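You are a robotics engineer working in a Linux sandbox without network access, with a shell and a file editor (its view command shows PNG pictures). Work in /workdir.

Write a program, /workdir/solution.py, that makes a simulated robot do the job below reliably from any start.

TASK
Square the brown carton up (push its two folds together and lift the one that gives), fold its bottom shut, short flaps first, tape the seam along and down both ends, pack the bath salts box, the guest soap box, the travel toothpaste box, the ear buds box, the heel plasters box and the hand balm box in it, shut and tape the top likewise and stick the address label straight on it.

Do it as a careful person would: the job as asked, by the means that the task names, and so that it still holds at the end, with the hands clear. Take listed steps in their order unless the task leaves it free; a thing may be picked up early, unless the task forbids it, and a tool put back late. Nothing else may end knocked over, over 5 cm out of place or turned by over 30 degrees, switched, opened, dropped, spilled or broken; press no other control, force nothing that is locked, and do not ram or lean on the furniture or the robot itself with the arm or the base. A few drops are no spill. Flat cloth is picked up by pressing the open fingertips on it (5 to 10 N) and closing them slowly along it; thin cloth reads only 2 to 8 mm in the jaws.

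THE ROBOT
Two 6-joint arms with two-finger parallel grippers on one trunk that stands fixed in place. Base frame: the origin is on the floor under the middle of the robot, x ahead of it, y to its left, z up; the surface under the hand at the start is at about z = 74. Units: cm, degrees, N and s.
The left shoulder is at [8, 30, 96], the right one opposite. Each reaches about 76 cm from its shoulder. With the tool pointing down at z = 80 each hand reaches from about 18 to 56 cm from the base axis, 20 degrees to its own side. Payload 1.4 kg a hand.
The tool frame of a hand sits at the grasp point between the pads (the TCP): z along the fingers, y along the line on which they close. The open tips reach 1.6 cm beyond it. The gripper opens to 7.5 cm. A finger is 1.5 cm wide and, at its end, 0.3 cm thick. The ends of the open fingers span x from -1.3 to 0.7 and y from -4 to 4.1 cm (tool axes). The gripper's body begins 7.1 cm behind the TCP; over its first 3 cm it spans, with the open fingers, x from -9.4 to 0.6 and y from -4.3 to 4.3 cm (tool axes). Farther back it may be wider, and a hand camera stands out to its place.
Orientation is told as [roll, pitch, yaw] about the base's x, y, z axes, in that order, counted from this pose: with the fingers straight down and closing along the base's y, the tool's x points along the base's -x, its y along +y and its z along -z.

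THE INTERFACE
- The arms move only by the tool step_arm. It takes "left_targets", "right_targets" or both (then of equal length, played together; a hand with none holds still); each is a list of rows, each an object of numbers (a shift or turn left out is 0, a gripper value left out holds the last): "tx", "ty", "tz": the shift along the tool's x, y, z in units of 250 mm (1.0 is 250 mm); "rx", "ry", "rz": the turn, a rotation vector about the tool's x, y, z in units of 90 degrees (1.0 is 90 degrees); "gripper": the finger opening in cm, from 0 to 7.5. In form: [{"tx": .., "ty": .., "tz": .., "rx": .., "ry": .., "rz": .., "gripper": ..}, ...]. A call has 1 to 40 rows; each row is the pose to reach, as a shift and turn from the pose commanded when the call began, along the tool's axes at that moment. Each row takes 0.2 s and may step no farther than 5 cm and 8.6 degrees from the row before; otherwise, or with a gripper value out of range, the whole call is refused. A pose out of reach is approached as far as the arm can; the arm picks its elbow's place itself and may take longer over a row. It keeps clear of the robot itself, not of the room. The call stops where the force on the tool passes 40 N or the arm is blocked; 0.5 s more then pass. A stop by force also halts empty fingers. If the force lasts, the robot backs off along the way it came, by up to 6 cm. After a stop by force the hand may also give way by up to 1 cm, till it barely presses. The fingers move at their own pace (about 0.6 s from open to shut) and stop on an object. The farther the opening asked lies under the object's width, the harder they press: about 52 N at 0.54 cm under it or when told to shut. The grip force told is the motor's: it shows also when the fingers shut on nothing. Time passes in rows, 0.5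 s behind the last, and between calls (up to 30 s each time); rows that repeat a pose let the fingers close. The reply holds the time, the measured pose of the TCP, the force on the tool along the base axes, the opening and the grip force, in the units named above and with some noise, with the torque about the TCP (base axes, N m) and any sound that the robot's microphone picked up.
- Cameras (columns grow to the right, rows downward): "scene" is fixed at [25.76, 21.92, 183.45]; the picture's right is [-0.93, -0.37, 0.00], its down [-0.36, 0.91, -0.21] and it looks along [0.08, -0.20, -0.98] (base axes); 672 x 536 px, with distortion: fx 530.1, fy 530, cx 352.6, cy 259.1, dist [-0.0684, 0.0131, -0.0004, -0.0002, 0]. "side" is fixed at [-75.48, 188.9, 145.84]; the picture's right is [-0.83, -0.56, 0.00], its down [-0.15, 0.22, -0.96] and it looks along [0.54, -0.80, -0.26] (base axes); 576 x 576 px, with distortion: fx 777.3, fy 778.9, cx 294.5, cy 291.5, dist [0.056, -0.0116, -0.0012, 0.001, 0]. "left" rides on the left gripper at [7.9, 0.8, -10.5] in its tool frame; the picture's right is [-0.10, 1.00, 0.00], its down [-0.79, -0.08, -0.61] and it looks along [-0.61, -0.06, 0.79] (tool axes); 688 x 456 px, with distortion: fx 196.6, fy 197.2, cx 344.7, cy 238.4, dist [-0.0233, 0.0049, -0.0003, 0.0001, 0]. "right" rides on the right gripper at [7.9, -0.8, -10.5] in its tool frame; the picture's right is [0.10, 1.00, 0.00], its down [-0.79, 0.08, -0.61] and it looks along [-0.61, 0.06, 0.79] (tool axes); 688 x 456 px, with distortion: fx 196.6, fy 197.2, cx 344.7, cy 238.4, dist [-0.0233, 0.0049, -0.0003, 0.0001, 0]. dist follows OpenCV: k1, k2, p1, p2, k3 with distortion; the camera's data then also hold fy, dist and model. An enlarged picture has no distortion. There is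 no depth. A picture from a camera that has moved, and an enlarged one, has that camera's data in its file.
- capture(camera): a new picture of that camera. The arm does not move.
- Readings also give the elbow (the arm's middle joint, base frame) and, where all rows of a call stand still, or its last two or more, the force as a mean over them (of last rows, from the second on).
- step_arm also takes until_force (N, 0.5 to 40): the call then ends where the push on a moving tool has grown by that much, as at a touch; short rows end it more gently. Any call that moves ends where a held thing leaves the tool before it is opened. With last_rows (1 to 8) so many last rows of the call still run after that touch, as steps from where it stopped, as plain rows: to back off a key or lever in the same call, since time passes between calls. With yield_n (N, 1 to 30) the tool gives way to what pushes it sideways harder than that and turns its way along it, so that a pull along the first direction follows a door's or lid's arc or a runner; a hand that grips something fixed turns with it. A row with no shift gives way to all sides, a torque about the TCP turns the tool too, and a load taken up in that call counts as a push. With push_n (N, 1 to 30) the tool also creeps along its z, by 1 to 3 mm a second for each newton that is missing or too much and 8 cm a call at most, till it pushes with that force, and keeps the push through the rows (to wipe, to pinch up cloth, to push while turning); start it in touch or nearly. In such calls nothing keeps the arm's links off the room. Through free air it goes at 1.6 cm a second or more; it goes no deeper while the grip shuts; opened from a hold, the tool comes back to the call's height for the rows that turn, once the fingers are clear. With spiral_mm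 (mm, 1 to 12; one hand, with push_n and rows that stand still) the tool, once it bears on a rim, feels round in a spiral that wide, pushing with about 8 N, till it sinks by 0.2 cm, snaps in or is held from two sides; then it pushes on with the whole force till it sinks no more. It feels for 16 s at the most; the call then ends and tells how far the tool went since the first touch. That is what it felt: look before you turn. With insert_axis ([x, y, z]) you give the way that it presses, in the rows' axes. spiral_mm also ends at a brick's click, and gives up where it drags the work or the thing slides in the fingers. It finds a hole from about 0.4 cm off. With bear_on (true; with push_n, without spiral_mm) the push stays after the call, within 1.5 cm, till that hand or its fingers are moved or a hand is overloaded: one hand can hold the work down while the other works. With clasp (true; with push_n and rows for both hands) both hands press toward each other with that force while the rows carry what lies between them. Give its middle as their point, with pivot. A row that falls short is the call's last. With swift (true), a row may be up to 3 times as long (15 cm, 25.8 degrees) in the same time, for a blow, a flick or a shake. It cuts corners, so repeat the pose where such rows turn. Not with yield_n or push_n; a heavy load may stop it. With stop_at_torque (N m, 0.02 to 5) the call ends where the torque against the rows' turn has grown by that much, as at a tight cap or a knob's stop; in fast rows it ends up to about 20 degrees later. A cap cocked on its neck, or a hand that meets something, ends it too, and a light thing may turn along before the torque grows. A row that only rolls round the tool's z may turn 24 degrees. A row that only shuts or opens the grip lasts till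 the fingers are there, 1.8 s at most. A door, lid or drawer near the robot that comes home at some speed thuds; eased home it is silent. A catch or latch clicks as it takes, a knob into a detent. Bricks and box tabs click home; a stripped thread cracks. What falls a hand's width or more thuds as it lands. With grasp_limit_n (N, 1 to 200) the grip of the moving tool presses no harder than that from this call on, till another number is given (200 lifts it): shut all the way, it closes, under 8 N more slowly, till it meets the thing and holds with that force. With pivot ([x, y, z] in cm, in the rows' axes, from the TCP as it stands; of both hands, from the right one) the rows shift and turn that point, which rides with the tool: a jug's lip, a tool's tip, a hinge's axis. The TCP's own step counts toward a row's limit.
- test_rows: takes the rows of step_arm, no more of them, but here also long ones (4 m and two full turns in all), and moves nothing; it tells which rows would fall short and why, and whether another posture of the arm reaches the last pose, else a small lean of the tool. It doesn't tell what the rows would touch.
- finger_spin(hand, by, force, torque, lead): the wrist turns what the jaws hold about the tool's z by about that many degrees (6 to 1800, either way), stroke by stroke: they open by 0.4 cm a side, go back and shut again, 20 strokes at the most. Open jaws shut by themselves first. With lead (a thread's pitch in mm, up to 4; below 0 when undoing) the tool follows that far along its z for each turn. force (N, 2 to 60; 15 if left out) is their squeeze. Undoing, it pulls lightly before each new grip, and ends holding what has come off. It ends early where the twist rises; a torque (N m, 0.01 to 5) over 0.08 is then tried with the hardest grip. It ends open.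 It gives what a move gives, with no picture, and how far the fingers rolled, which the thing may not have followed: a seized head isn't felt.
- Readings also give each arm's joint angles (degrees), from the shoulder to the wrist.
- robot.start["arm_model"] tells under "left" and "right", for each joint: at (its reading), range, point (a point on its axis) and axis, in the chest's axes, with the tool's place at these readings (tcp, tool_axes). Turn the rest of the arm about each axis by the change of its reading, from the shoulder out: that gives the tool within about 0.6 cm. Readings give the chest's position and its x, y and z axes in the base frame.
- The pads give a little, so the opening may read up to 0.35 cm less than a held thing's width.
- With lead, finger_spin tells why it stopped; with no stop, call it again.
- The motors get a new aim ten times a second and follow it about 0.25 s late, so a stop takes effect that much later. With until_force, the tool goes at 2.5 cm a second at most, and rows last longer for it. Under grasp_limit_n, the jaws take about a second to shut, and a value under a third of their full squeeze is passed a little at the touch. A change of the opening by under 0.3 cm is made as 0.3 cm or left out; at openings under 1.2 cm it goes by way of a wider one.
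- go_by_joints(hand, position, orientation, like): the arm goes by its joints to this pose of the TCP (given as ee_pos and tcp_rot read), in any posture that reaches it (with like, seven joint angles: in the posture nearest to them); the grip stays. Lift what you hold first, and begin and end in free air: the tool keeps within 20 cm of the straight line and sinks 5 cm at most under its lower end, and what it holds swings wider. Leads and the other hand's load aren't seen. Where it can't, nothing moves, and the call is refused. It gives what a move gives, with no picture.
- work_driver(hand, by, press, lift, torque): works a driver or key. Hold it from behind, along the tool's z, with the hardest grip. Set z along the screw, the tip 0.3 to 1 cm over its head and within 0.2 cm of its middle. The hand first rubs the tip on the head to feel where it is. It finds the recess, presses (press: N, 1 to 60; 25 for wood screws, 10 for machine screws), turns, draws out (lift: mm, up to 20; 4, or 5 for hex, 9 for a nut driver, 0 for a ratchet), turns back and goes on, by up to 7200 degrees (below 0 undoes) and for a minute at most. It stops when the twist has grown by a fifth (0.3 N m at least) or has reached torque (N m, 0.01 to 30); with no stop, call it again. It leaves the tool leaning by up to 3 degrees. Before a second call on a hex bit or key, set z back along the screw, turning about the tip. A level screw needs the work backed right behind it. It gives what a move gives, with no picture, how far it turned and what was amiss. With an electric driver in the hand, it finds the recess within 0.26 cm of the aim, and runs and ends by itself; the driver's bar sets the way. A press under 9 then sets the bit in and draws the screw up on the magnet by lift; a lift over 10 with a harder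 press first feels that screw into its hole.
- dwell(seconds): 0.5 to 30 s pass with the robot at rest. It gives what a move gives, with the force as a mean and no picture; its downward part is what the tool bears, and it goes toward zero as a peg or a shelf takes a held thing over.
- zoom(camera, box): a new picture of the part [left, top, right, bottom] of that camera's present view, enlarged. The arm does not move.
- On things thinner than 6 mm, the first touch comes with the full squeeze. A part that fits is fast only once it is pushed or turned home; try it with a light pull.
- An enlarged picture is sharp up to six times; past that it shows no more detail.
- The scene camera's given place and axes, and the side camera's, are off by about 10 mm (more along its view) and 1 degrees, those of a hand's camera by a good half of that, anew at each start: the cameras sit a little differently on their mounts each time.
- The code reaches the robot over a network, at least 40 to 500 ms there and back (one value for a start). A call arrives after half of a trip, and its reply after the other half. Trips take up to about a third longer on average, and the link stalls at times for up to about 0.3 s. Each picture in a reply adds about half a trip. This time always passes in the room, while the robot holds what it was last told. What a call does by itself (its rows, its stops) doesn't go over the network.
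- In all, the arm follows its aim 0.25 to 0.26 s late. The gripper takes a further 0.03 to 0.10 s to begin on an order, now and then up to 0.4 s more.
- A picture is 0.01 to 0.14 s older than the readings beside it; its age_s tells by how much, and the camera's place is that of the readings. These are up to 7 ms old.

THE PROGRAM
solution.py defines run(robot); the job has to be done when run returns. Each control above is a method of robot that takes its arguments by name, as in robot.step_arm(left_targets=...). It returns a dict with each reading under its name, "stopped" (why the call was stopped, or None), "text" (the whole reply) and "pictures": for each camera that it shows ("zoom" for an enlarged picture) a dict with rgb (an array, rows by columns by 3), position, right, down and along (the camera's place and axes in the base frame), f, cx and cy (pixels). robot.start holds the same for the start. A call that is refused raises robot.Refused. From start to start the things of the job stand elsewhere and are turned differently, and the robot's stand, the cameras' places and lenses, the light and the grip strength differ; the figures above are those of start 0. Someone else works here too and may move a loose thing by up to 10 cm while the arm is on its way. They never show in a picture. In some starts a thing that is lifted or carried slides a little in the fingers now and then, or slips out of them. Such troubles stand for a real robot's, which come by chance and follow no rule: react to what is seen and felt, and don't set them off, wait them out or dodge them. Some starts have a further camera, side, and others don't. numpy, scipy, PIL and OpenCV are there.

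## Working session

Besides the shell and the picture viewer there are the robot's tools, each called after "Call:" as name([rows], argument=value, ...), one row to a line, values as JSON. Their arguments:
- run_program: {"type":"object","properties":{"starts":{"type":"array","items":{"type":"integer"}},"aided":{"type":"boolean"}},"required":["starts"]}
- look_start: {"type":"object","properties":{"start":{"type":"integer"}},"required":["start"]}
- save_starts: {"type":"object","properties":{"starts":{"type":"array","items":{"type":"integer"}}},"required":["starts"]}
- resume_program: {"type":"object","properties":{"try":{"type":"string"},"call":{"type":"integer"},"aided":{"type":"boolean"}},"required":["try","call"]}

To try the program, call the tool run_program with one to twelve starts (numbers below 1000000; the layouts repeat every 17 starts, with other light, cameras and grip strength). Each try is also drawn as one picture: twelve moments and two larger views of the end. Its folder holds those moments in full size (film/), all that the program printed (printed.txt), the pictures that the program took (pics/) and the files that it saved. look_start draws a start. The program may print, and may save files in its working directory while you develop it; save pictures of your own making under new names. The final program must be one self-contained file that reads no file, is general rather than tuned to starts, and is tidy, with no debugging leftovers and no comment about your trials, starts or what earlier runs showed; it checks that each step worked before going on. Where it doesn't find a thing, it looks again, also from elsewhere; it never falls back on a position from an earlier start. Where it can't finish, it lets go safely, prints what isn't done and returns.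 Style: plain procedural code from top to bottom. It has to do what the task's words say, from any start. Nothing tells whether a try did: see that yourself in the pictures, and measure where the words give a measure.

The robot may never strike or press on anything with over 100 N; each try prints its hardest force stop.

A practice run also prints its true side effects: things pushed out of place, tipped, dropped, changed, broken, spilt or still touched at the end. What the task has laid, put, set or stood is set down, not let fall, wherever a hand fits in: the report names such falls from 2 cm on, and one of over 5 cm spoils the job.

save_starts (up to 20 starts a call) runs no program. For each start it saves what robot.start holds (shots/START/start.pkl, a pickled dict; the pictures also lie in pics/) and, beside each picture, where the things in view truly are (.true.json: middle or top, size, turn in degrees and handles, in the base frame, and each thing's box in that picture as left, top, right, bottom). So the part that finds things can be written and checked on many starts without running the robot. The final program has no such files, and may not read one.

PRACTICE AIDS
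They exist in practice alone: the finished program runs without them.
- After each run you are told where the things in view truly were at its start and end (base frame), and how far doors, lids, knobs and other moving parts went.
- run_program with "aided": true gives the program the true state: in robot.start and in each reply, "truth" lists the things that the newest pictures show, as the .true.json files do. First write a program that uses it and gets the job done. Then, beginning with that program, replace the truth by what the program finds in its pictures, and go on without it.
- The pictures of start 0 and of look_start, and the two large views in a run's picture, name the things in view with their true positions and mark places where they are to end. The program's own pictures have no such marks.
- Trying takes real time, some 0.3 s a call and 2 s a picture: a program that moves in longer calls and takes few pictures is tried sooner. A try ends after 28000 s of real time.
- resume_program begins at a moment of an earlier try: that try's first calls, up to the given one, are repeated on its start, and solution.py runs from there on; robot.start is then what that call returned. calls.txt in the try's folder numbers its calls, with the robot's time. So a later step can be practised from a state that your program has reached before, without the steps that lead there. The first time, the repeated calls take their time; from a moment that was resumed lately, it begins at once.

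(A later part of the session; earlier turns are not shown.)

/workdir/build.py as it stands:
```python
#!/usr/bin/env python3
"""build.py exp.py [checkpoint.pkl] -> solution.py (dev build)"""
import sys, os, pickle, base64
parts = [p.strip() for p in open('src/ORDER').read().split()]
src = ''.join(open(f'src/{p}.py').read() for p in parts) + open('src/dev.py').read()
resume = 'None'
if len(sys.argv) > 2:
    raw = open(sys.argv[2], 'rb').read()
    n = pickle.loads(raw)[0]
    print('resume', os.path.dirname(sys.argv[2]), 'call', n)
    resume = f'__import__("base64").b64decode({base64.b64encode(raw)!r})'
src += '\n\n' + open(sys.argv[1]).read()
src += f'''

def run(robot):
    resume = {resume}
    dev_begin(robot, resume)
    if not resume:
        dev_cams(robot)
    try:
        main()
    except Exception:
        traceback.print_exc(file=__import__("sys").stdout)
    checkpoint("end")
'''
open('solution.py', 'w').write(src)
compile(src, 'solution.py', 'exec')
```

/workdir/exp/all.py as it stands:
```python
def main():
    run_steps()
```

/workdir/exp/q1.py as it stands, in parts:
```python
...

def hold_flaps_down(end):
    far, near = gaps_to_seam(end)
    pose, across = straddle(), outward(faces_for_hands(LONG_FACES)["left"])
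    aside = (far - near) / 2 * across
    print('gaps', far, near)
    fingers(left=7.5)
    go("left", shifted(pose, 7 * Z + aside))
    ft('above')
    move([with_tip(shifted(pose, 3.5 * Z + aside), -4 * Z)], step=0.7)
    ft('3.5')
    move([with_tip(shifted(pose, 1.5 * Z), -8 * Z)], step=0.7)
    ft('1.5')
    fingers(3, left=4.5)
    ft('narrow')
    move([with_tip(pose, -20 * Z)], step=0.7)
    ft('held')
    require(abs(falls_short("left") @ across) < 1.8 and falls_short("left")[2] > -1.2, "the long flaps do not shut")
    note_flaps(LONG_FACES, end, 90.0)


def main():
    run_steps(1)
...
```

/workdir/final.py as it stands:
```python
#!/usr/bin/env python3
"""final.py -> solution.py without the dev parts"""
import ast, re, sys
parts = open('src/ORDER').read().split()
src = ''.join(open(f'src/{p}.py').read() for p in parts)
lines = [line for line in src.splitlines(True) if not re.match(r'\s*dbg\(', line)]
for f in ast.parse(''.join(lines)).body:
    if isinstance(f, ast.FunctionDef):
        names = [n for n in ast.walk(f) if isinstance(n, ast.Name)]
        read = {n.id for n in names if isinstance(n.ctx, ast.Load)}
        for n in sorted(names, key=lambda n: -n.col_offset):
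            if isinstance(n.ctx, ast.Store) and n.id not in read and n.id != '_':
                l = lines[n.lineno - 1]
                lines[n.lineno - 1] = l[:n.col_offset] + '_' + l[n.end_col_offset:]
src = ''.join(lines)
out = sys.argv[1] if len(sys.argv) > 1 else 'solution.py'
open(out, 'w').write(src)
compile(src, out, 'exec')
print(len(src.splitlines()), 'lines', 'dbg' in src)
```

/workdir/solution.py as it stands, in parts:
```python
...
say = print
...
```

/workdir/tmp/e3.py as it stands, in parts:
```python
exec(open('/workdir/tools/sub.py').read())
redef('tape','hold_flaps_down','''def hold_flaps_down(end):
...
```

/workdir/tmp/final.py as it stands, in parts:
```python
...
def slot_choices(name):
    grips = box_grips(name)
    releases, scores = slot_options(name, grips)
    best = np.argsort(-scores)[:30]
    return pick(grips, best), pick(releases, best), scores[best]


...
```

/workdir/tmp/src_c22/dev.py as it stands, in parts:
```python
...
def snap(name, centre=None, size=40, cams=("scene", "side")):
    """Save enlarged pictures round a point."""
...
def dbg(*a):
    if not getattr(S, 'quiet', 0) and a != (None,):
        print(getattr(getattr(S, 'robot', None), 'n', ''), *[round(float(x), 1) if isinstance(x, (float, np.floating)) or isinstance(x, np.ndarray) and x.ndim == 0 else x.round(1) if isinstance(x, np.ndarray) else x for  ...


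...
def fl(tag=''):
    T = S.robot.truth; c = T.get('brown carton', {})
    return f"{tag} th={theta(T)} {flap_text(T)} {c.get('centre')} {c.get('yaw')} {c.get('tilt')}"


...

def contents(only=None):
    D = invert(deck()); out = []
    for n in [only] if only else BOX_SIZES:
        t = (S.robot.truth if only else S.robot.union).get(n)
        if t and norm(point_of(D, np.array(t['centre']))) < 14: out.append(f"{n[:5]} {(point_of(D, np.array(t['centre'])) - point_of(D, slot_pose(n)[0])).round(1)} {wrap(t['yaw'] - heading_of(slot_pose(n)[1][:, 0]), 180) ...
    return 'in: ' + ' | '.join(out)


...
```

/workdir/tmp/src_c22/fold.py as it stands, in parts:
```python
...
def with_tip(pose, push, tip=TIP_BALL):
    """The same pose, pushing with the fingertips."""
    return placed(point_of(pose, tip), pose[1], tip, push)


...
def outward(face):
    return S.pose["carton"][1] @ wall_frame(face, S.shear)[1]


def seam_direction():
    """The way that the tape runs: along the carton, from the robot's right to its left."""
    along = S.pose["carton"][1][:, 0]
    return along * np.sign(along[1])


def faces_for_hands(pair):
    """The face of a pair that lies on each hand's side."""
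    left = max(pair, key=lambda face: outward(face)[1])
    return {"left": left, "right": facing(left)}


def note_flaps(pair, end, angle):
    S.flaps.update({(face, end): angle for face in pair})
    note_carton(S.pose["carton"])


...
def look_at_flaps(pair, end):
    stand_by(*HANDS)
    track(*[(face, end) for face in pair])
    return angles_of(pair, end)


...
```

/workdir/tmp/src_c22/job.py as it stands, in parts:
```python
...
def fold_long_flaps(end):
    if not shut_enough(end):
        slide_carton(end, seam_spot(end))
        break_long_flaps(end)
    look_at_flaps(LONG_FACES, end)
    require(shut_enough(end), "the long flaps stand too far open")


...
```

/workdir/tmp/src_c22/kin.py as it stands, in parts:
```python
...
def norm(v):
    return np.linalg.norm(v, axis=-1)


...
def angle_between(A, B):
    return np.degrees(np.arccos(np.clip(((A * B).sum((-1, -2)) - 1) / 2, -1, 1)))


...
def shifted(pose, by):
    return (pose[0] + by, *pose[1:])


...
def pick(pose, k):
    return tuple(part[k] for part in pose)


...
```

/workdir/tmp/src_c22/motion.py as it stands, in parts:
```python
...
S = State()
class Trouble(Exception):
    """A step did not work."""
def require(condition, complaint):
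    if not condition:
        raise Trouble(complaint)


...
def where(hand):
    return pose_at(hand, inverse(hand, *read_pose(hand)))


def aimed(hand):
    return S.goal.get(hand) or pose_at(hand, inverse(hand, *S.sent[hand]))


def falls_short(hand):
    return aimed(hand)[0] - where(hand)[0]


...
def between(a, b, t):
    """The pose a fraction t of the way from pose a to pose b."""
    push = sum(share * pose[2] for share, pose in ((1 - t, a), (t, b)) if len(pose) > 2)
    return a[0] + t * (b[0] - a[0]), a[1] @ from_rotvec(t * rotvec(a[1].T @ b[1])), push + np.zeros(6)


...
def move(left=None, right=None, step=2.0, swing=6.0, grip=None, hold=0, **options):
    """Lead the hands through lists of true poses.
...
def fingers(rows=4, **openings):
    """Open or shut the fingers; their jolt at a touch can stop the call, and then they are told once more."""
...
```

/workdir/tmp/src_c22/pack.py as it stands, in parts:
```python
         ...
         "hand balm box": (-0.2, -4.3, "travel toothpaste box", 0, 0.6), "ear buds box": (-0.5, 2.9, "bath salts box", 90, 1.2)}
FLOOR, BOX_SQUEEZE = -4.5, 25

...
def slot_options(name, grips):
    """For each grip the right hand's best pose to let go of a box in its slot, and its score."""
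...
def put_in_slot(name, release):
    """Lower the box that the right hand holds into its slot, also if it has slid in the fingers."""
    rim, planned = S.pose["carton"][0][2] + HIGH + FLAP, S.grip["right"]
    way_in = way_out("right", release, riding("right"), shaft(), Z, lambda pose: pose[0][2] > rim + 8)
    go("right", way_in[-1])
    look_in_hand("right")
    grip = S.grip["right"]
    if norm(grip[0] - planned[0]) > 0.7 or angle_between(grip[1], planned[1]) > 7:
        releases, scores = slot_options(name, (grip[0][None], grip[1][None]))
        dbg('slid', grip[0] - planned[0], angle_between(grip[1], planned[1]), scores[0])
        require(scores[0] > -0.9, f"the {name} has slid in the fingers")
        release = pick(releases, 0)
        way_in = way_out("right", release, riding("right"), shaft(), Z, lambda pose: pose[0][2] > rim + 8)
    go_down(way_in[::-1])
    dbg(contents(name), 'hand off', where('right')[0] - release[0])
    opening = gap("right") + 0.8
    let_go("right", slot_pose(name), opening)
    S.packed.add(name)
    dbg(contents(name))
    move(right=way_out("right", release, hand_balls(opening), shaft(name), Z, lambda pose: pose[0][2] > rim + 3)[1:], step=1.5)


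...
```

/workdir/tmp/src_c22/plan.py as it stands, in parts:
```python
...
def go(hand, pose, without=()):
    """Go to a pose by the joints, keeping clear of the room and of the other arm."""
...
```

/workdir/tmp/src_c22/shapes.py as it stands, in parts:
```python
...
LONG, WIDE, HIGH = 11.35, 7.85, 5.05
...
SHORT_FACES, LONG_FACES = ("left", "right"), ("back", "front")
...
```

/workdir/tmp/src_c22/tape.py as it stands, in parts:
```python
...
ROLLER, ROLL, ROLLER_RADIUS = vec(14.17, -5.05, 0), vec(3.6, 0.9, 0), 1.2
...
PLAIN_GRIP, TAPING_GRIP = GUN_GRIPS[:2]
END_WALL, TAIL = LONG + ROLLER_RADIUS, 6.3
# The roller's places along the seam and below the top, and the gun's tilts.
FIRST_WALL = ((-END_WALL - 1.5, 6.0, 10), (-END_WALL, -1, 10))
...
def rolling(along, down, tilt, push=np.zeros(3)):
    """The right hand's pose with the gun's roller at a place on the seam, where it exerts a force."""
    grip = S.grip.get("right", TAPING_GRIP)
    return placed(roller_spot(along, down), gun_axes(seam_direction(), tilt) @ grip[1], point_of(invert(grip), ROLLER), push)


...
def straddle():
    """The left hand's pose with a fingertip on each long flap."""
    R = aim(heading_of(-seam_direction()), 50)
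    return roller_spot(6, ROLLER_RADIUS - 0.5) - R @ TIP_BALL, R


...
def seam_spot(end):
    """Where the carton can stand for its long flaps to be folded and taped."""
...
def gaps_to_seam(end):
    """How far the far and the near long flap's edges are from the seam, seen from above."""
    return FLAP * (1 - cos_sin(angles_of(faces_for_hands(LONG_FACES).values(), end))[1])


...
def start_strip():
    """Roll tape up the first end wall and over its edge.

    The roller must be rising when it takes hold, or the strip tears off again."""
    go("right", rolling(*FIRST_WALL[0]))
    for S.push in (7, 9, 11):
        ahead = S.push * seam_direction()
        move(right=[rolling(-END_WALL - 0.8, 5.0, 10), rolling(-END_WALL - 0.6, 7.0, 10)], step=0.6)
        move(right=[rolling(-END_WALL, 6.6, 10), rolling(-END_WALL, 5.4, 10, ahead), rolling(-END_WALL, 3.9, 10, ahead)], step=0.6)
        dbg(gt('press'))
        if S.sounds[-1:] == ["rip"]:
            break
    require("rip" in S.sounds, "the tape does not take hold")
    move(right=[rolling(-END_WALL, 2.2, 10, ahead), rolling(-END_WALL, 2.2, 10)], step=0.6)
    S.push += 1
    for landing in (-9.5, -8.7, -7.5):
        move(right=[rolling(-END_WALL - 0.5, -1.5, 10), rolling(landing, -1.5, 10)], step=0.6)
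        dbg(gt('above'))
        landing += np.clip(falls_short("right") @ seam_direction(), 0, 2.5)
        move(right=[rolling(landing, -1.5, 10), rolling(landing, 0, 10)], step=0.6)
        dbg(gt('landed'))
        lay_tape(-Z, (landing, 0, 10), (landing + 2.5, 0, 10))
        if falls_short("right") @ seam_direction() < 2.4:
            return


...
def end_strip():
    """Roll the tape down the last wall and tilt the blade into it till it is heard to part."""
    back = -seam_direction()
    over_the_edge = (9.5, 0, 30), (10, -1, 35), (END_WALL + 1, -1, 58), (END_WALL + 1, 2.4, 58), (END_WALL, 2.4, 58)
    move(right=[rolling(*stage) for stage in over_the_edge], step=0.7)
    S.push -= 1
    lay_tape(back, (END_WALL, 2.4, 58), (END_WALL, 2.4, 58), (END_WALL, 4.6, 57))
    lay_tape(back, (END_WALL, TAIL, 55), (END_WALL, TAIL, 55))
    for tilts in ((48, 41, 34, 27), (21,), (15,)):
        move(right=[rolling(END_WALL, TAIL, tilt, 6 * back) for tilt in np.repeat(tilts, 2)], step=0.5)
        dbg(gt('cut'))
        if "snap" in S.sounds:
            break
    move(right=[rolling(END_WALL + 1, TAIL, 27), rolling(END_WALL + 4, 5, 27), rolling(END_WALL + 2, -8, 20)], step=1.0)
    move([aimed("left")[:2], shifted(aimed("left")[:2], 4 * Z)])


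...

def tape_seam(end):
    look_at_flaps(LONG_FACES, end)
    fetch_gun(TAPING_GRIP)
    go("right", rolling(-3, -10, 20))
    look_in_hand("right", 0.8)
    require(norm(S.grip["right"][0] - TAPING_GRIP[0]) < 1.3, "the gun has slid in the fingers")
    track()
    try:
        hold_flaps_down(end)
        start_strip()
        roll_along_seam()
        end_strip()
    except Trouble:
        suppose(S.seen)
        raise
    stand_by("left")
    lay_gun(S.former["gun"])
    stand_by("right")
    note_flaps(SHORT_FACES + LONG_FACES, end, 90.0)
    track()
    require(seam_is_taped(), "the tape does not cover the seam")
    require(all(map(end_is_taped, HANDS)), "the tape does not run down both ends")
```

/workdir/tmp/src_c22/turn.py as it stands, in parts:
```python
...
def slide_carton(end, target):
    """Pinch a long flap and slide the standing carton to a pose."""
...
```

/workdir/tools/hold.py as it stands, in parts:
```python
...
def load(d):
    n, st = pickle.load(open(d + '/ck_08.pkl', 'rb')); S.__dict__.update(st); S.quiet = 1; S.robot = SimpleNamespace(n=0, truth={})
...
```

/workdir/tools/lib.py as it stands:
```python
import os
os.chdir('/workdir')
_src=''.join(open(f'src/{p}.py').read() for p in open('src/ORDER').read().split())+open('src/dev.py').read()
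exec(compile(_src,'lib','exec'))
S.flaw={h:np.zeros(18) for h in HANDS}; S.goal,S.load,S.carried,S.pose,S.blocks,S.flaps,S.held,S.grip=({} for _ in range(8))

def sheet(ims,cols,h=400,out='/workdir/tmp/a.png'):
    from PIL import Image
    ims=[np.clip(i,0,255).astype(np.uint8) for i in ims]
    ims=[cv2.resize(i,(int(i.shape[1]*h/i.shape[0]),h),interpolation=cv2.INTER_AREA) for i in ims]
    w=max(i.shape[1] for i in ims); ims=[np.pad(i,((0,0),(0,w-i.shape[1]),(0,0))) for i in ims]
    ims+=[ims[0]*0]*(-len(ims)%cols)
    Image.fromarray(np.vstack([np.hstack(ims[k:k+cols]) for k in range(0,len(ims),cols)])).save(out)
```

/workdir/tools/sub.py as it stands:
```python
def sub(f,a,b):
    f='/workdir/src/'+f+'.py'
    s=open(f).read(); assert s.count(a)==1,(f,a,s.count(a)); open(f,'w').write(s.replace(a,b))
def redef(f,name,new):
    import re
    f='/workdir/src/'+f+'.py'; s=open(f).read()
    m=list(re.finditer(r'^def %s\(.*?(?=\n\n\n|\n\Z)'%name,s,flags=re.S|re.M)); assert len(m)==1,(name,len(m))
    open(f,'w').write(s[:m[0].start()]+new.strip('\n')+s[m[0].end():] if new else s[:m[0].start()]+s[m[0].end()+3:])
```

View /workdir/tmp/a.png

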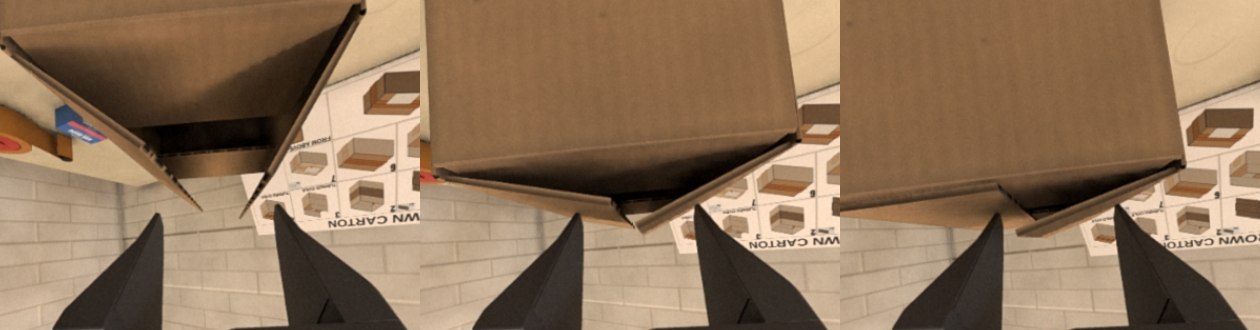

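```bash
cd /workdir && python3 - <<'EOF'
exec(open('/workdir/tools/sub.py').read())
redef('tape','hold_flaps_down','''def hold_flaps_down(end):
    """Press both long flaps shut with the left hand, a finger on each.

    The steeper flap wedges the hand aside, where it has too little leverage; so the hand aims the other way."""
    far, near = gaps_to_seam(end)
    pose, across = straddle(), outward(faces_for_hands(LONG_FACES)["left"])
    aside = (far - near) / 2 * across
    fingers(left=7.5)
    go("left", shifted(pose, 7 * Z + aside))
    move([with_tip(shifted(pose, 3.5 * Z + aside), -4 * Z)], step=0.7)
    target = shifted(pose, -0.6 * aside)
    for _ in range(3):
        move([with_tip(shifted(target, 1.5 * Z), -10 * Z), with_tip(target, -HOLDING * Z)], step=0.7)
        drift = (where("left")[0] - pose[0]) @ across
        dbg(held_text(drift))
        if abs(drift) < 0.9:
            break
        target = shifted(target, -drift * across)
    require(abs(drift) < 1.3 and falls_short("left")[2] > -1.2, "the long flaps do not shut")
    note_flaps(LONG_FACES, end, 90.0)
''')
sub('tape','END_WALL, TAIL = LONG + ROLLER_RADIUS, 6.3','END_WALL, TAIL, HOLDING = LONG + ROLLER_RADIUS, 6.3, 20')
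sub('tape','''    go("right", rolling(*FIRST_WALL[0]))
    for S.push in (7, 9, 11):
        ahead = S.push * seam_direction()
        move(right=[rolling(-END_WALL - 0.8, 5.0, 10), rolling(-END_WALL - 0.6, 7.0, 10)], step=0.6)
        move(right=[rolling(-END_WALL, 6.6, 10), rolling(-END_WALL, 5.4, 10, ahead), rolling(-END_WALL, 3.9, 10, ahead)], step=0.6)
''','''    go("right", rolling(*FIRST_WALL[0]))
    holding = aimed("left")
    for S.push, against in ((7, 1), (9, 4), (11, 6)):
        ahead, backing = S.push * seam_direction(), with_tip(holding, -HOLDING * Z - against * seam_direction())
        move([holding], [rolling(-END_WALL - 0.8, 5.0, 10), rolling(-END_WALL - 0.6, 7.0, 10)], step=0.6)
        move([holding, backing], [rolling(-END_WALL, 6.6, 10), *(rolling(-END_WALL, down, 10, ahead) for down in (5.4, 3.9))], step=0.6)
''')
sub('tape','''    move(right=[rolling(-END_WALL, 2.2, 10, ahead), rolling(-END_WALL, 2.2, 10)], step=0.6)
''','''    move([backing, holding], [rolling(-END_WALL, 2.2, 10, ahead), rolling(-END_WALL, 2.2, 10)], step=0.6)
''')
sub('tape','''        if falls_short("right") @ seam_direction() < 2.4:
            return
''','''        if falls_short("right") @ seam_direction() < 2.4 and falls_short("right")[2] > -1.5:
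            return
    raise Trouble("the roller does not get onto the flaps")
''')
sub('tape','    S.push -= 1\n','    S.push = min(S.push - 1, 9)\n')
sub('tape','''def tape_seam(end):
    look_at_flaps(LONG_FACES, end)
''','''def tape_seam(end):
    stands_open = look_at_flaps(LONG_FACES, end).min() < 60
    if stands_open and (norm(S.pose["carton"][0] - S.bench[0]) > 3.5 or angle_between(S.pose["carton"][1], S.bench[1]) > 10):
        slide_carton(end, S.bench)
''')
sub('job','''        slide_carton(end, seam_spot(end))
''','''        S.bench = seam_spot(end)
        slide_carton(end, S.bench)
''')
sub('pack','FLOOR, BOX_SQUEEZE = -4.5, 25','FLOOR, BOX_SQUEEZE = -4.5, 18')
sub('pack','''    if norm(grip[0] - planned[0]) > 0.7 or angle_between(grip[1], planned[1]) > 7:
        releases, scores = slot_options(name, (grip[0][None], grip[1][None]))
        dbg('slid', grip[0] - planned[0], angle_between(grip[1], planned[1]), scores[0])
        require(scores[0] > -0.9, f"the {name} has slid in the fingers")
        release = pick(releases, 0)
''','''    slid = max(norm(grip[0] - planned[0]), angle_between(grip[1], planned[1]) / 10)
    if slid > 0.7:
        # Where the hand has no room to make up for all of that, the box may land a little beside its place.
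        options = [between(grip, planned, min(excused / slid, 1))[:2] for excused in (0, 0.6, 1.3)]
        releases, scores = slot_options(name, [np.array(part) for part in zip(*options)])
        k = np.argmax(np.minimum(scores, -0.6) - (0, 0.05, 0.1))
        dbg('slid', grip[0] - planned[0], angle_between(grip[1], planned[1]), scores, k)
        require(scores[k] > -0.9, f"the {name} has slid in the fingers")
        release = pick(releases, k)
''')
s=open('src/dev.py').read()
s=s.replace('def contents(only=None):','''def held_text(drift):
    if 'carton' in S.pose: snap(f'{S.robot.n:04d}', S.pose['carton'][0], 30, ('scene', 'left'))
    across = outward(faces_for_hands(LONG_FACES)["left"]); y = where('left')[1][:, 1]
    return f"HELD {fl()} drift {drift:.1f} z {falls_short('left')[2]:.1f} roll {7.8 * y[2] * np.sign(y @ across):.2f}"


def contents(only=None):''')
open('src/dev.py','w').write(s)
EOF
grep -B12 -A2 "a place is out of reach" runs/130_start134/log.txt | cut -c1-190 | grep -v "^$" | tail -15; grep -n "SEAM_SPOTS =" -A2 src/*.py | cut -c1-200
```

```text
215 SEEN ear b -0.0,-0.1,0 moved 0.1
216 aside ear buds box 12 12
216 shift ear buds box right [2.4 1. ] (hd 73 lean 55 q [ 22. -44. -59.]) (hd -6 lean 54 q [-24.   1.  -1.]) [ 68.  -36.   75.9]
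220 seen from right 79.6 [0.5 0.3 0.1] 0.1
222 gap 5.0 4.8 [-0.1 -0.2 -0. ]
231 SEEN ear b -0.0,-0.1,0 moved 1.0
DONE make room cpu 6 == checkpoint 03 at call 232 t=510.3
235 TRACK true [43.   0.4 74.6] hd -93 up [-0. -1.  0.] th 2  | prior (0.1,0.1,0.0) hd 0.0 sh 0  | seen (-0.0,0.2,0.2) hd -0.2 sh 1  0.93
238 drag left 1.9 (hd 0 lean 0 q [ 54.  -0. -17.])
239 drag right 2.6 (hd 0 lean 0 q [44.  0. 24.])
243 TRACK true [43.   0.4 74.6] hd -93 up [-0. -1.  0.] th 2  | prior (-0.0,0.2,0.2) hd -0.1 sh 1  | seen (0.1,0.2,0.0) hd 0.1 sh 0  0.89
244 TROUBLE Trouble('a place is out of reach') @ square_up:1945 > drag_flat:1847 > lift:702 > move:306 > require:190  th=2.0  [47.2, 1.1, 74.2] -92.0 0
Trouble: a place is out of reach
252 TRACK true [47.  -6.5 74.6] hd -92 up [ 0. -1. -0.] th 2  | prior (-3.9,7.1,0.0) hd -1.3 sh 0  | seen (0.0,0.2,0.1) hd -0.1 sh 1  0.93
256 TRACK true [47.  -6.5 74.6] hd -92 up [ 0. -1. -0.] th 2  | prior (0.0,0.2,0.1) hd -0.1 sh 1  | seen (0.0,0.2,0.1) hd -0.0 sh 1  0.93
src/turn.py:183:SEAM_SPOTS = spots((50, 48, 46), (-7, -10, -13), (-26, -30, -35))
```

```bash
cd /workdir && python3 build.py exp/all.py && python3 final.py tmp/final_b.py && python3 tools/unused.py tmp/final_b.py && python3 -c "
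import ast;ast.parse(open('solution.py').read())" && export OMP_NUM_THREADS=1 && cat > tools/chk.py <<'EOF'
exec(open('/workdir/tools/lib.py').read())
n, st = pickle.load(open('runs/124_start105/ck_12.pkl', 'rb')); S.__dict__.update(st); S.quiet = 1
name = 'guest soap box'
grips, releases, scores = slot_choices(name)
planned = pick(grips, 0)
for d in ((1.0, 0, 0), (-1.0, 0, 0), (0, 0, -1.2), (0.8, 0, -1.0), (-0.8, 0, -1.0)):
    grip = planned[0] + d, planned[1]
    slid = max(norm(grip[0] - planned[0]), angle_between(grip[1], planned[1]) / 10)
    options = [between(grip, planned, min(excused / slid, 1))[:2] for excused in (0, 0.6, 1.3)]
    releases, scores = slot_options(name, [np.array(part) for part in zip(*options)])
    say(d, scores.round(2), np.argmax(np.minimum(scores, -0.6) - (0, 0.05, 0.1)))
EOF
python3 tools/chk.py
```

```text
2959 lines False
unused []
twice []
imports unused []
long lines 0 140
(1.0, 0, 0) [-0.93 -0.36  0.01] 1
(-1.0, 0, 0) [-0.25 -0.04  0.01] 0
(0, 0, -1.2) [-0.27 -0.24  0.01] 0
(0.8, 0, -1.0) [-0.73 -0.38  0.01] 1
(-0.8, 0, -1.0) [-0.29 -0.25  0.01] 0
```

Call:
run_program(starts=[106,213,214,212,205,134,208,209,135,136,149,150], aided=true)

```text
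start 106: the program ran to its end; ended at 2443 s after 958 calls; force stops 0; side effects: none; picture: runs/131_start106/film.png
truly, at the start (base frame, cm): brown carton middle [41.7, 0.3, 74.2], turned -63.0 degrees; bath salts box middle [36.9, 39.8, 76.0], turned -112.0 degrees; brown carton inside top [37.7, -1.7, 81.8], turned -63.0 degrees; guest soap box middle [38.3, 29.3, 75.5], turned 3.0 degrees; travel toothpaste box middle [63.6, 15.8, 75.4], turned 111.0 degrees; ear buds box middle [60.9, -27.8, 75.9], turned -164.0 degrees; heel plasters box middle [52.5, 19.9, 75.2], turned 0.0 degrees; hand balm box middle [34.5, -29.7, 76.0], turned -136.0 degrees; address label middle [60.7, 33.7, 81.5], turned -106.0 degrees; brown carton left bottom flap middle [32.5, -0.3, 74.8], turned to 0.0 degrees (shut 90.0, open 0.0); brown carton front bottom flap middle [33.7, -3.7, 74.2], turned to 0.0 degrees (shut 90.0, open 0.0); brown carton left top flap middle [47.7, 7.3, 74.8], turned to 0.0 degrees (shut 90.0, open 0.0); brown carton left wall middle [40.1, 3.5, 74.8], turned to 2.0 degrees (shut 90.0, open 0.0); brown carton back bottom flap middle [40.5, -17.1, 75.1], turned to 0.0 degrees (shut 90.0, open 0.0); brown carton front top flap middle [49.6, 4.3, 74.2], turned to 0.0 degrees (shut 90.0, open 0.0); brown carton right bottom flap middle [42.4, -20.0, 74.4], turned to -0.0 degrees (shut 90.0, open 0.0)
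truly, at the end (base frame, cm): brown carton middle [53.6, 7.3, 79.2], turned -40.0 degrees; bath salts box middle [50.1, 4.4, 76.6], turned -38.0 degrees; brown carton inside top [48.7, 1.4, 74.8], turned -40.0 degrees; guest soap box middle [52.3, -4.6, 76.2], turned -39.0 degrees; travel toothpaste box middle [43.4, 1.7, 76.1], turned -38.0 degrees; ear buds box middle [50.1, 3.0, 80.4], turned -133.0 degrees; heel plasters box middle [57.0, -0.2, 75.9], turned -38.0 degrees; hand balm box middle [45.7, -1.8, 79.6], turned 140.0 degrees; address label middle [50.9, 4.0, 84.5], turned -130.0 degrees; red tape gun middle [50.0, -44.3, 76.9], turned 0.0 degrees; brown carton left wall middle [40.3, 8.4, 79.2], turned to 87.6 degrees (shut 90.0, open 0.0); brown carton left top flap middle [43.4, 6.1, 83.9], turned to 90.0 degrees (shut 90.0, open 0.0); label feeder middle [63.2, 33.0, 77.7], turned -106.0 degrees; brown carton back wall middle [44.2, -4.9, 79.2], turned to 92.4 degrees (shut 90.0, open 0.0); brown carton back top flap middle [46.7, -1.9, 84.3], turned to 90.1 degrees (shut 90.0, open 0.0); brown carton front top flap middle [51.2, 4.4, 84.3], turned to 90.3 degrees (shut 90.0, open 0.0)
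truly, parts that move: brown carton left bottom flap turns from 90 (shut) to 0 (open) degrees: 0 at the start, -0.2 to 146.7 on the way, 89.7 at the end; brown carton front bottom flap turns from 90 (shut) to 0 (open) degrees: 0 at the start, -1.5 to 90.4 on the way, 90 at the end; brown carton left top flap turns from 90 (shut) to 0 (open) degrees: 0 at the start, 0 to 145 on the way, 90 at the end; brown carton left wall turns from 90 (shut) to 0 (open) degrees: 2 at the start, 2 to 135 on the way, 87.6 at the end; brown carton back bottom flap turns from 90 (shut) to 0 (open) degrees: 0 at the start, -10.8 to 90.3 on the way, 90 at the end; brown carton front top flap turns from 90 (shut) to 0 (open) degrees: 0 at the start, -1.4 to 90.3 on the way, 90.3 at the end; brown carton right bottom flap turns from 90 (shut) to 0 (open) degrees: -0 at the start, -0 to 149 on the way, 89.7 at the end; brown carton back wall turns from 90 (shut) to 0 (open) degrees: 178 at the start, 45 to 178 on the way, 92.4 at the end
ALL DONE

start 213: the program ran to its end; ended at 2461 s after 1038 calls; force stops 0; side effects: none; picture: runs/131_start213/film.png
truly, at the start (base frame, cm): brown carton middle [40.7, -9.2, 74.2], turned -97.0 degrees; bath salts box middle [35.6, 24.6, 76.0], turned 100.0 degrees; brown carton inside top [36.3, -8.6, 81.8], turned -97.0 degrees; guest soap box middle [64.8, 3.6, 75.5], turned -128.0 degrees; travel toothpaste box middle [42.5, 38.5, 75.4], turned 46.0 degrees; ear buds box middle [59.1, -33.4, 75.9], turned -145.0 degrees; heel plasters box middle [36.3, 8.7, 75.2], turned 22.0 degrees; hand balm box middle [32.0, -40.3, 76.0], turned -104.0 degrees; address label middle [58.5, 24.9, 81.5], turned -98.0 degrees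; brown carton back wall middle [38.8, -24.1, 75.1], turned to 178.0 degrees (shut 90.0, open 0.0); brown carton back bottom flap middle [30.0, -22.9, 75.1], turned to 0.0 degrees (shut 90.0, open 0.0); brown carton front bottom flap middle [31.9, -8.0, 74.2], turned to 0.0 degrees (shut 90.0, open 0.0); brown carton right bottom flap middle [29.9, -26.4, 74.4], turned to -0.0 degrees (shut 90.0, open 0.0); brown carton left wall middle [41.2, -5.7, 74.8], turned to 2.0 degrees (shut 90.0, open 0.0); brown carton left bottom flap middle [32.8, -4.6, 74.8], turned to 0.0 degrees (shut 90.0, open 0.0); brown carton back top flap middle [47.6, -25.2, 75.1], turned to 0.0 degrees (shut 90.0, open 0.0)
truly, at the end (base frame, cm): brown carton middle [52.0, -0.8, 79.2], turned -30.0 degrees; bath salts box middle [48.3, -4.6, 76.6], turned -34.0 degrees; brown carton inside top [48.1, -7.4, 74.8], turned -30.0 degrees; guest soap box middle [52.7, -13.4, 76.2], turned 145.0 degrees; travel toothpaste box middle [42.6, -8.2, 76.2], turned 150.0 degrees; ear buds box middle [49.2, -5.6, 80.4], turned -123.0 degrees; heel plasters box middle [56.2, -8.0, 75.9], turned -31.0 degrees; hand balm box middle [45.6, -11.6, 79.3], turned -31.0 degrees; address label middle [49.8, -4.0, 84.5], turned -120.0 degrees; brown carton back wall middle [44.6, -14.3, 79.2], turned to 91.9 degrees (shut 90.0, open 0.0); brown carton back top flap middle [46.6, -11.0, 84.3], turned to 90.3 degrees (shut 90.0, open 0.0); brown carton right top flap middle [54.6, -11.4, 83.9], turned to 90.0 degrees (shut 90.0, open 0.0); label feeder middle [61.1, 24.6, 77.7], turned -98.0 degrees; brown carton left top flap middle [42.0, -3.7, 83.9], turned to 90.0 degrees (shut 90.0, open 0.0); brown carton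 back bottom flap middle [46.6, -11.0, 74.2], turned to 90.0 degrees (shut 90.0, open 0.0); brown carton right wall middle [58.0, -13.2, 79.2], turned to 88.1 degrees (shut 90.0, open 0.0)
truly, parts that move: brown carton back wall turns from 90 (shut) to 0 (open) degrees: 178 at the start, 45 to 178 on the way, 91.9 at the end; brown carton back bottom flap turns from 90 (shut) to 0 (open) degrees: 0 at the start, -11.7 to 90.4 on the way, 90 at the end; brown carton front bottom flap turns from 90 (shut) to 0 (open) degrees: 0 at the start, -1 to 90.4 on the way, 90 at the end; brown carton right bottom flap turns from 90 (shut) to 0 (open) degrees: -0 at the start, -0.1 to 150.9 on the way, 89.7 at the end; brown carton left wall turns from 90 (shut) to 0 (open) degrees: 2 at the start, 2 to 135 on the way, 88.1 at the end; brown carton left bottom flap turns from 90 (shut) to 0 (open) degrees: 0 at the start, 0 to 151.4 on the way, 89.7 at the end; brown carton back top flap turns from 90 (shut) to 0 (open) degrees: 0 at the start, -3.6 to 90.3 on the way, 90.3 at the end; brown carton left top flap turns from 90 (shut) to 0 (open) degrees: 0 at the start, 0 to 131.2 on the way, 90 at the end
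167 square the carton up Trouble: a place is out of reach
591 pack the guest soap box Trouble: the hand does not get at the guest soap box
608 pack the guest soap box Trouble: the hand does not get at the guest soap box
ALL DONE

start 214: the program ran to its end; ended at 1676 s after 760 calls; force stops 0; side effects: none; picture: runs/131_start214/film.png
truly, at the start (base frame, cm): brown carton middle [30.2, -1.0, 74.2], turned -58.0 degrees; bath salts box middle [20.2, 40.5, 76.0], turned -99.0 degrees; brown carton inside top [26.4, -3.4, 81.8], turned -58.0 degrees; guest soap box middle [32.1, 34.9, 75.5], turned 103.0 degrees; travel toothpaste box middle [48.5, 16.3, 75.4], turned -30.0 degrees; ear buds box middle [52.0, 3.3, 75.9], turned 9.0 degrees; heel plasters box middle [22.9, 21.3, 75.2], turned -113.0 degrees; hand balm box middle [52.2, -30.2, 76.0], turned -179.0 degrees; address label middle [45.9, 34.7, 81.5], turned -82.0 degrees; brown carton left wall middle [28.3, 2.0, 74.8], turned to 2.0 degrees (shut 90.0, open 0.0); brown carton left bottom flap middle [21.1, -2.6, 74.8], turned to 0.0 degrees (shut 90.0, open 0.0); brown carton front bottom flap middle [22.7, -5.7, 74.2], turned to 0.0 degrees (shut 90.0, open 0.0); brown carton left top flap middle [35.5, 6.5, 74.8], turned to 0.0 degrees (shut 90.0, open 0.0); label feeder middle [48.5, 35.1, 77.7], turned -82.0 degrees; brown carton front top flap middle [37.7, 3.8, 74.2], turned to 0.0 degrees (shut 90.0, open 0.0); brown carton back wall middle [38.2, -13.6, 75.1], turned to 178.0 degrees (shut 90.0, open 0.0)
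truly, at the end (base frame, cm): brown carton middle [49.7, -10.7, 79.2], turned -65.0 degrees; bath salts box middle [46.4, 13.7, 76.0], turned 141.0 degrees; brown carton inside top [42.8, -14.0, 74.8], turned -65.0 degrees; guest soap box middle [43.5, -20.8, 76.2], turned -64.0 degrees; travel toothpaste box middle [37.9, -11.6, 76.1], turned 116.0 degrees; ear buds box middle [62.6, 27.7, 75.9], turned -2.0 degrees; heel plasters box middle [49.2, -19.0, 75.9], turned 115.0 degrees; hand balm box middle [55.3, -39.7, 76.0], turned 169.0 degrees; address label middle [45.9, 34.7, 81.5], turned -82.0 degrees; brown carton right top flap middle [47.7, -24.4, 87.7], turned to -0.2 degrees (shut 90.0, open 0.0); brown carton back top flap middle [36.1, -17.9, 88.1], turned to -0.4 degrees (shut 90.0, open 0.0); label feeder middle [48.5, 35.1, 77.7], turned -82.0 degrees; brown carton right wall middle [47.7, -24.4, 79.2], turned to 87.4 degrees (shut 90.0, open 0.0); brown carton back wall middle [36.1, -17.9, 79.2], turned to 92.6 degrees (shut 90.0, open 0.0); red tape gun middle [43.1, -54.7, 76.9], turned 35.0 degrees; brown carton right bottom flap middle [45.9, -21.0, 74.6], turned to 89.9 degrees (shut 90.0, open 0.0)
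truly, parts that move: brown carton left wall turns from 90 (shut) to 0 (open) degrees: 2 at the start, 2 to 133.8 on the way, 87.4 at the end; brown carton left bottom flap turns from 90 (shut) to 0 (open) degrees: 0 at the start, -0.3 to 152.4 on the way, 89.9 at the end; brown carton front bottom flap turns from 90 (shut) to 0 (open) degrees: 0 at the start, -1.5 to 90.4 on the way, 90.1 at the end; brown carton left top flap turns from 90 (shut) to 0 (open) degrees: 0 at the start, 0 to 26.8 on the way, 6.5 at the end; brown carton front top flap turns from 90 (shut) to 0 (open) degrees: 0 at the start, 0 to 2.9 on the way, 0.1 at the end; brown carton back wall turns from 90 (shut) to 0 (open) degrees: 178 at the start, 46.2 to 178 on the way, 92.6 at the end; brown carton back bottom flap turns from 90 (shut) to 0 (open) degrees: 0 at the start, -12.5 to 90.4 on the way, 90.2 at the end; brown carton back top flap turns from 90 (shut) to 0 (open) degrees: 0 at the start, -3 to 2.1 on the way, -0.4 at the end
134 make room Trouble: the ear buds box has moved
648 pack the bath salts box Trouble: a place is out of reach
663 pack the bath salts box Trouble: the hand does not get at the bath salts box
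693 pack the bath salts box Trouble: the hand does not get at the bath salts box
723 pack the bath salts box Trouble: the hand does not get at the bath salts box
751 pack the bath salts box Trouble: the hand does not get at the bath salts box
GAVE UP pack the bath salts box

start 212: the program ran to its end; ended at 2834 s after 1194 calls; force stops 0; side effects: none; picture: runs/131_start212/film.png
truly, at the start (base frame, cm): brown carton middle [49.9, -10.3, 74.2], turned -87.0 degrees; bath salts box middle [37.7, 11.4, 76.0], turned 80.0 degrees; brown carton inside top [45.4, -10.5, 81.8], turned -87.0 degrees; guest soap box middle [50.4, 34.3, 75.5], turned -117.0 degrees; travel toothpaste box middle [64.3, 13.2, 75.4], turned 22.0 degrees; ear buds box middle [68.9, -38.0, 75.9], turned 48.0 degrees; heel plasters box middle [69.1, -12.6, 75.2], turned -173.0 degrees; hand balm box middle [50.2, -40.0, 76.0], turned 30.0 degrees; address label middle [62.8, 25.8, 81.5], turned -65.0 degrees; brown carton front bottom flap middle [41.0, -10.8, 74.2], turned to 0.0 degrees (shut 90.0, open 0.0); brown carton left bottom flap middle [41.2, -7.2, 74.8], turned to 0.0 degrees (shut 90.0, open 0.0); brown carton back bottom flap middle [41.8, -25.7, 75.1], turned to 0.0 degrees (shut 90.0, open 0.0); brown carton right bottom flap middle [42.4, -29.2, 74.4], turned to -0.0 degrees (shut 90.0, open 0.0); brown carton left wall middle [49.7, -6.8, 74.8], turned to 2.0 degrees (shut 90.0, open 0.0); brown carton back wall middle [50.7, -25.3, 75.1], turned to 178.0 degrees (shut 90.0, open 0.0); brown carton left top flap middle [58.2, -6.3, 74.8], turned to 0.0 degrees (shut 90.0, open 0.0)
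truly, at the end (base frame, cm): brown carton middle [52.0, -1.3, 79.2], turned -26.0 degrees; bath salts box middle [48.4, -5.3, 76.6], turned -28.0 degrees; brown carton inside top [48.6, -8.2, 74.8], turned -26.0 degrees; guest soap box middle [54.2, -12.8, 76.2], turned 151.0 degrees; travel toothpaste box middle [43.1, -9.7, 76.2], turned 151.0 degrees; ear buds box middle [49.0, -6.5, 80.4], turned 61.0 degrees; heel plasters box middle [57.0, -7.4, 75.9], turned 153.0 degrees; hand balm box middle [46.5, -12.8, 79.3], turned 157.0 degrees; address label middle [50.4, -4.7, 84.5], turned -116.0 degrees; brown carton back wall middle [45.7, -15.4, 79.2], turned to 91.9 degrees (shut 90.0, open 0.0); brown carton back top flap middle [47.3, -11.9, 84.3], turned to 90.3 degrees (shut 90.0, open 0.0); brown carton right top flap middle [55.4, -11.7, 83.9], turned to 90.0 degrees (shut 90.0, open 0.0); brown carton left top flap middle [42.2, -5.0, 83.9], turned to 90.0 degrees (shut 90.0, open 0.0); brown carton back bottom flap middle [47.3, -11.9, 74.2], turned to 90.0 degrees (shut 90.0, open 0.0); label feeder middle [65.1, 26.9, 77.7], turned -65.0 degrees; red tape gun middle [57.6, -53.8, 76.9], turned 8.0 degrees
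truly, parts that move: brown carton front bottom flap turns from 90 (shut) to 0 (open) degrees: 0 at the start, -1.5 to 90.3 on the way, 90 at the end; brown carton left bottom flap turns from 90 (shut) to 0 (open) degrees: 0 at the start, -0.6 to 142.3 on the way, 89.7 at the end; brown carton back bottom flap turns from 90 (shut) to 0 (open) degrees: 0 at the start, -12.6 to 90.4 on the way, 90 at the end; brown carton right bottom flap turns from 90 (shut) to 0 (open) degrees: -0 at the start, -0 to 151.9 on the way, 89.7 at the end; brown carton left wall turns from 90 (shut) to 0 (open) degrees: 2 at the start, 2 to 132.1 on the way, 88.1 at the end; brown carton back wall turns from 90 (shut) to 0 (open) degrees: 178 at the start, 47.9 to 178 on the way, 91.9 at the end; brown carton left top flap turns from 90 (shut) to 0 (open) degrees: 0 at the start, 0 to 131.1 on the way, 90 at the end; brown carton front top flap turns from 90 (shut) to 0 (open) degrees: 0 at the start, -1.7 to 90.3 on the way, 90.3 at the end
583 pack the travel toothpaste box Trouble: the travel toothpaste box has moved
599 pack the travel toothpaste box Trouble: a move was stopped
674 pack the guest soap box Trouble: the guest soap box has slid in the fingers
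719 pack the bath salts box Trouble: a move was stopped
1055 tape the top Trouble: the tape does not run down both ends
ALL DONE

start 205: the program ran to its end; ended at 1480 s after 662 calls; force stops 0; side effects: none; picture: runs/131_start205/film.png
truly, at the start (base frame, cm): brown carton middle [48.7, 7.1, 74.2], turned -86.0 degrees; bath salts box middle [40.3, 48.9, 76.0], turned -84.0 degrees; brown carton inside top [44.2, 6.7, 81.8], turned -86.0 degrees; guest soap box middle [49.9, 40.6, 75.5], turned 144.0 degrees; travel toothpaste box middle [69.3, 14.7, 75.4], turned -65.0 degrees; ear buds box middle [69.6, -2.4, 75.9], turned -159.0 degrees; heel plasters box middle [45.1, 27.2, 75.2], turned 50.0 degrees; hand balm box middle [56.5, -26.3, 76.0], turned 57.0 degrees; address label middle [61.7, 40.8, 81.5], turned -101.0 degrees; brown carton back bottom flap middle [40.9, -8.5, 75.1], turned to 0.0 degrees (shut 90.0, open 0.0); brown carton front bottom flap middle [39.8, 6.4, 74.2], turned to 0.0 degrees (shut 90.0, open 0.0); brown carton right bottom flap middle [41.5, -12.0, 74.4], turned to -0.0 degrees (shut 90.0, open 0.0); brown carton left bottom flap middle [40.0, 10.0, 74.8], turned to 0.0 degrees (shut 90.0, open 0.0); brown carton back wall middle [49.7, -7.9, 75.1], turned to 178.0 degrees (shut 90.0, open 0.0); brown carton left wall middle [48.4, 10.6, 74.8], turned to 2.0 degrees (shut 90.0, open 0.0); brown carton back top flap middle [58.6, -7.3, 75.1], turned to 0.0 degrees (shut 90.0, open 0.0)
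truly, at the end (base frame, cm): brown carton middle [49.8, -11.2, 79.2], turned -65.0 degrees; bath salts box middle [40.3, 48.9, 76.0], turned -84.0 degrees; brown carton inside top [42.8, -14.4, 74.8], turned -65.0 degrees; guest soap box middle [49.9, 40.6, 75.5], turned 144.0 degrees; travel toothpaste box middle [40.2, -10.5, 76.1], turned 115.0 degrees; ear buds box middle [47.4, -35.7, 75.9], turned 172.0 degrees; heel plasters box middle [49.0, -19.5, 75.9], turned -65.0 degrees; hand balm box middle [63.1, -35.8, 76.0], turned -5.0 degrees; address label middle [61.7, 40.8, 81.5], turned -101.0 degrees; brown carton right top flap middle [47.6, -24.8, 87.7], turned to -0.0 degrees (shut 90.0, open 0.0); brown carton back top flap middle [36.1, -18.2, 88.1], turned to 0.1 degrees (shut 90.0, open 0.0); brown carton right wall middle [47.6, -24.8, 79.2], turned to 87.4 degrees (shut 90.0, open 0.0); brown carton back wall middle [36.1, -18.2, 79.2], turned to 92.6 degrees (shut 90.0, open 0.0); red tape gun middle [43.0, -52.7, 76.9], turned 58.0 degrees; brown carton right bottom flap middle [45.9, -21.4, 74.6], turned to 89.9 degrees (shut 90.0, open 0.0); brown carton front top flap middle [49.7, -11.2, 88.1], turned to 1.3 degrees (shut 90.0, open 0.0)
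truly, parts that move: brown carton back bottom flap turns from 90 (shut) to 0 (open) degrees: 0 at the start, -11.2 to 90.4 on the way, 90.3 at the end; brown carton front bottom flap turns from 90 (shut) to 0 (open) degrees: 0 at the start, -1.2 to 90.4 on the way, 90.2 at the end; brown carton right bottom flap turns from 90 (shut) to 0 (open) degrees: -0 at the start, -0 to 152 on the way, 89.9 at the end; brown carton left bottom flap turns from 90 (shut) to 0 (open) degrees: 0 at the start, -0.1 to 153.2 on the way, 89.9 at the end; brown carton back wall turns from 90 (shut) to 0 (open) degrees: 178 at the start, 45.7 to 178 on the way, 92.6 at the end; brown carton left wall turns from 90 (shut) to 0 (open) degrees: 2 at the start, 2 to 134.3 on the way, 87.4 at the end; brown carton back top flap turns from 90 (shut) to 0 (open) degrees: 0 at the start, -4 to 2 on the way, 0.1 at the end; brown carton left top flap turns from 90 (shut) to 0 (open) degrees: 0 at the start, 0 to 28.6 on the way, 8.4 at the end
559 pack the travel toothpaste box Trouble: the travel toothpaste box lies outside the carton
613 pack the travel toothpaste box Trouble: the travel toothpaste box is nowhere to be seen
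631 pack the travel toothpaste box Trouble: no hand reaches the travel toothpaste box
643 pack the travel toothpaste box Trouble: no hand reaches the travel toothpaste box
655 pack the travel toothpaste box Trouble: no hand reaches the travel toothpaste box
GAVE UP pack the travel toothpaste box

start 134: the program ran to its end; ended at 1423 s after 740 calls; force stops 0; side effects: none; picture: runs/131_start134/film.png
truly, at the start (base frame, cm): brown carton middle [43.4, 7.9, 74.2], turned -93.0 degrees; bath salts box middle [34.0, 47.4, 76.0], turned 15.0 degrees; brown carton inside top [38.9, 8.2, 81.8], turned -93.0 degrees; guest soap box middle [42.6, 27.7, 75.5], turned -23.0 degrees; travel toothpaste box middle [54.3, 49.5, 75.4], turned -22.0 degrees; ear buds box middle [67.0, -2.9, 75.9], turned -99.0 degrees; heel plasters box middle [42.6, 38.6, 75.2], turned 9.0 degrees; hand balm box middle [62.5, -12.2, 76.0], turned -179.0 degrees; address label middle [56.1, 34.1, 81.5], turned -115.0 degrees; brown carton back bottom flap middle [33.7, -6.6, 75.1], turned to 0.0 degrees (shut 90.0, open 0.0); brown carton right bottom flap middle [33.9, -10.1, 74.4], turned to -0.0 degrees (shut 90.0, open 0.0); brown carton back wall middle [42.6, -7.0, 75.1], turned to 178.0 degrees (shut 90.0, open 0.0); brown carton front bottom flap middle [34.5, 8.4, 74.2], turned to 0.0 degrees (shut 90.0, open 0.0); brown carton right wall middle [42.4, -10.6, 74.4], turned to 2.0 degrees (shut 90.0, open 0.0); brown carton left bottom flap middle [35.1, 11.9, 74.8], turned to 0.0 degrees (shut 90.0, open 0.0); brown carton left wall middle [43.6, 11.4, 74.8], turned to 2.0 degrees (shut 90.0, open 0.0)
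truly, at the end (base frame, cm): brown carton middle [54.6, -23.3, 86.7], turned -97.0 degrees; bath salts box middle [34.0, 47.4, 76.0], turned 15.0 degrees; brown carton inside top [62.6, -27.2, 87.2], turned -97.0 degrees; guest soap box middle [35.5, 59.4, 75.5], turned 44.0 degrees; travel toothpaste box middle [54.3, 49.5, 75.4], turned -22.0 degrees; ear buds box middle [68.2, -36.0, 75.9], turned 177.0 degrees; heel plasters box middle [42.6, 38.6, 75.2], turned 9.0 degrees; hand balm box middle [55.6, -39.9, 76.0], turned 169.0 degrees; address label middle [56.1, 34.1, 81.5], turned -115.0 degrees; red tape gun middle [43.5, -55.9, 76.9], turned 34.0 degrees
truly, parts that move: brown carton back bottom flap turns from 90 (shut) to 0 (open) degrees: 0 at the start, -11.6 to 90.4 on the way, 52.4 at the end; brown carton right bottom flap turns from 90 (shut) to 0 (open) degrees: -0 at the start, -0.1 to 149.6 on the way, 89.7 at the end; brown carton back wall turns from 90 (shut) to 0 (open) degrees: 178 at the start, 46.5 to 178 on the way, 91.7 at the end; brown carton front bottom flap turns from 90 (shut) to 0 (open) degrees: 0 at the start, -0.5 to 90.3 on the way, 52.6 at the end; brown carton right wall turns from 90 (shut) to 0 (open) degrees: 2 at the start, 2 to 133.4 on the way, 91.7 at the end; brown carton left bottom flap turns from 90 (shut) to 0 (open) degrees: 0 at the start, 0 to 145 on the way, 88.5 at the end; brown carton left wall turns from 90 (shut) to 0 (open) degrees: 2 at the start, 2 to 133.4 on the way, 91.7 at the end; brown carton left top flap turns from 90 (shut) to 0 (open) degrees: 0 at the start, 0 to 2.5 on the way, 1 at the end
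148 square the carton up Trouble: a place is out of reach
447 tape the bottom Trouble: the carton is not to be made out
484 tape the bottom Trouble: the carton is not to be made out
514 tape the bottom Trouble: the carton is not to be made out
551 tape the bottom Trouble: the carton is not to be made out
581 tape the bottom Trouble: the carton is not to be made out
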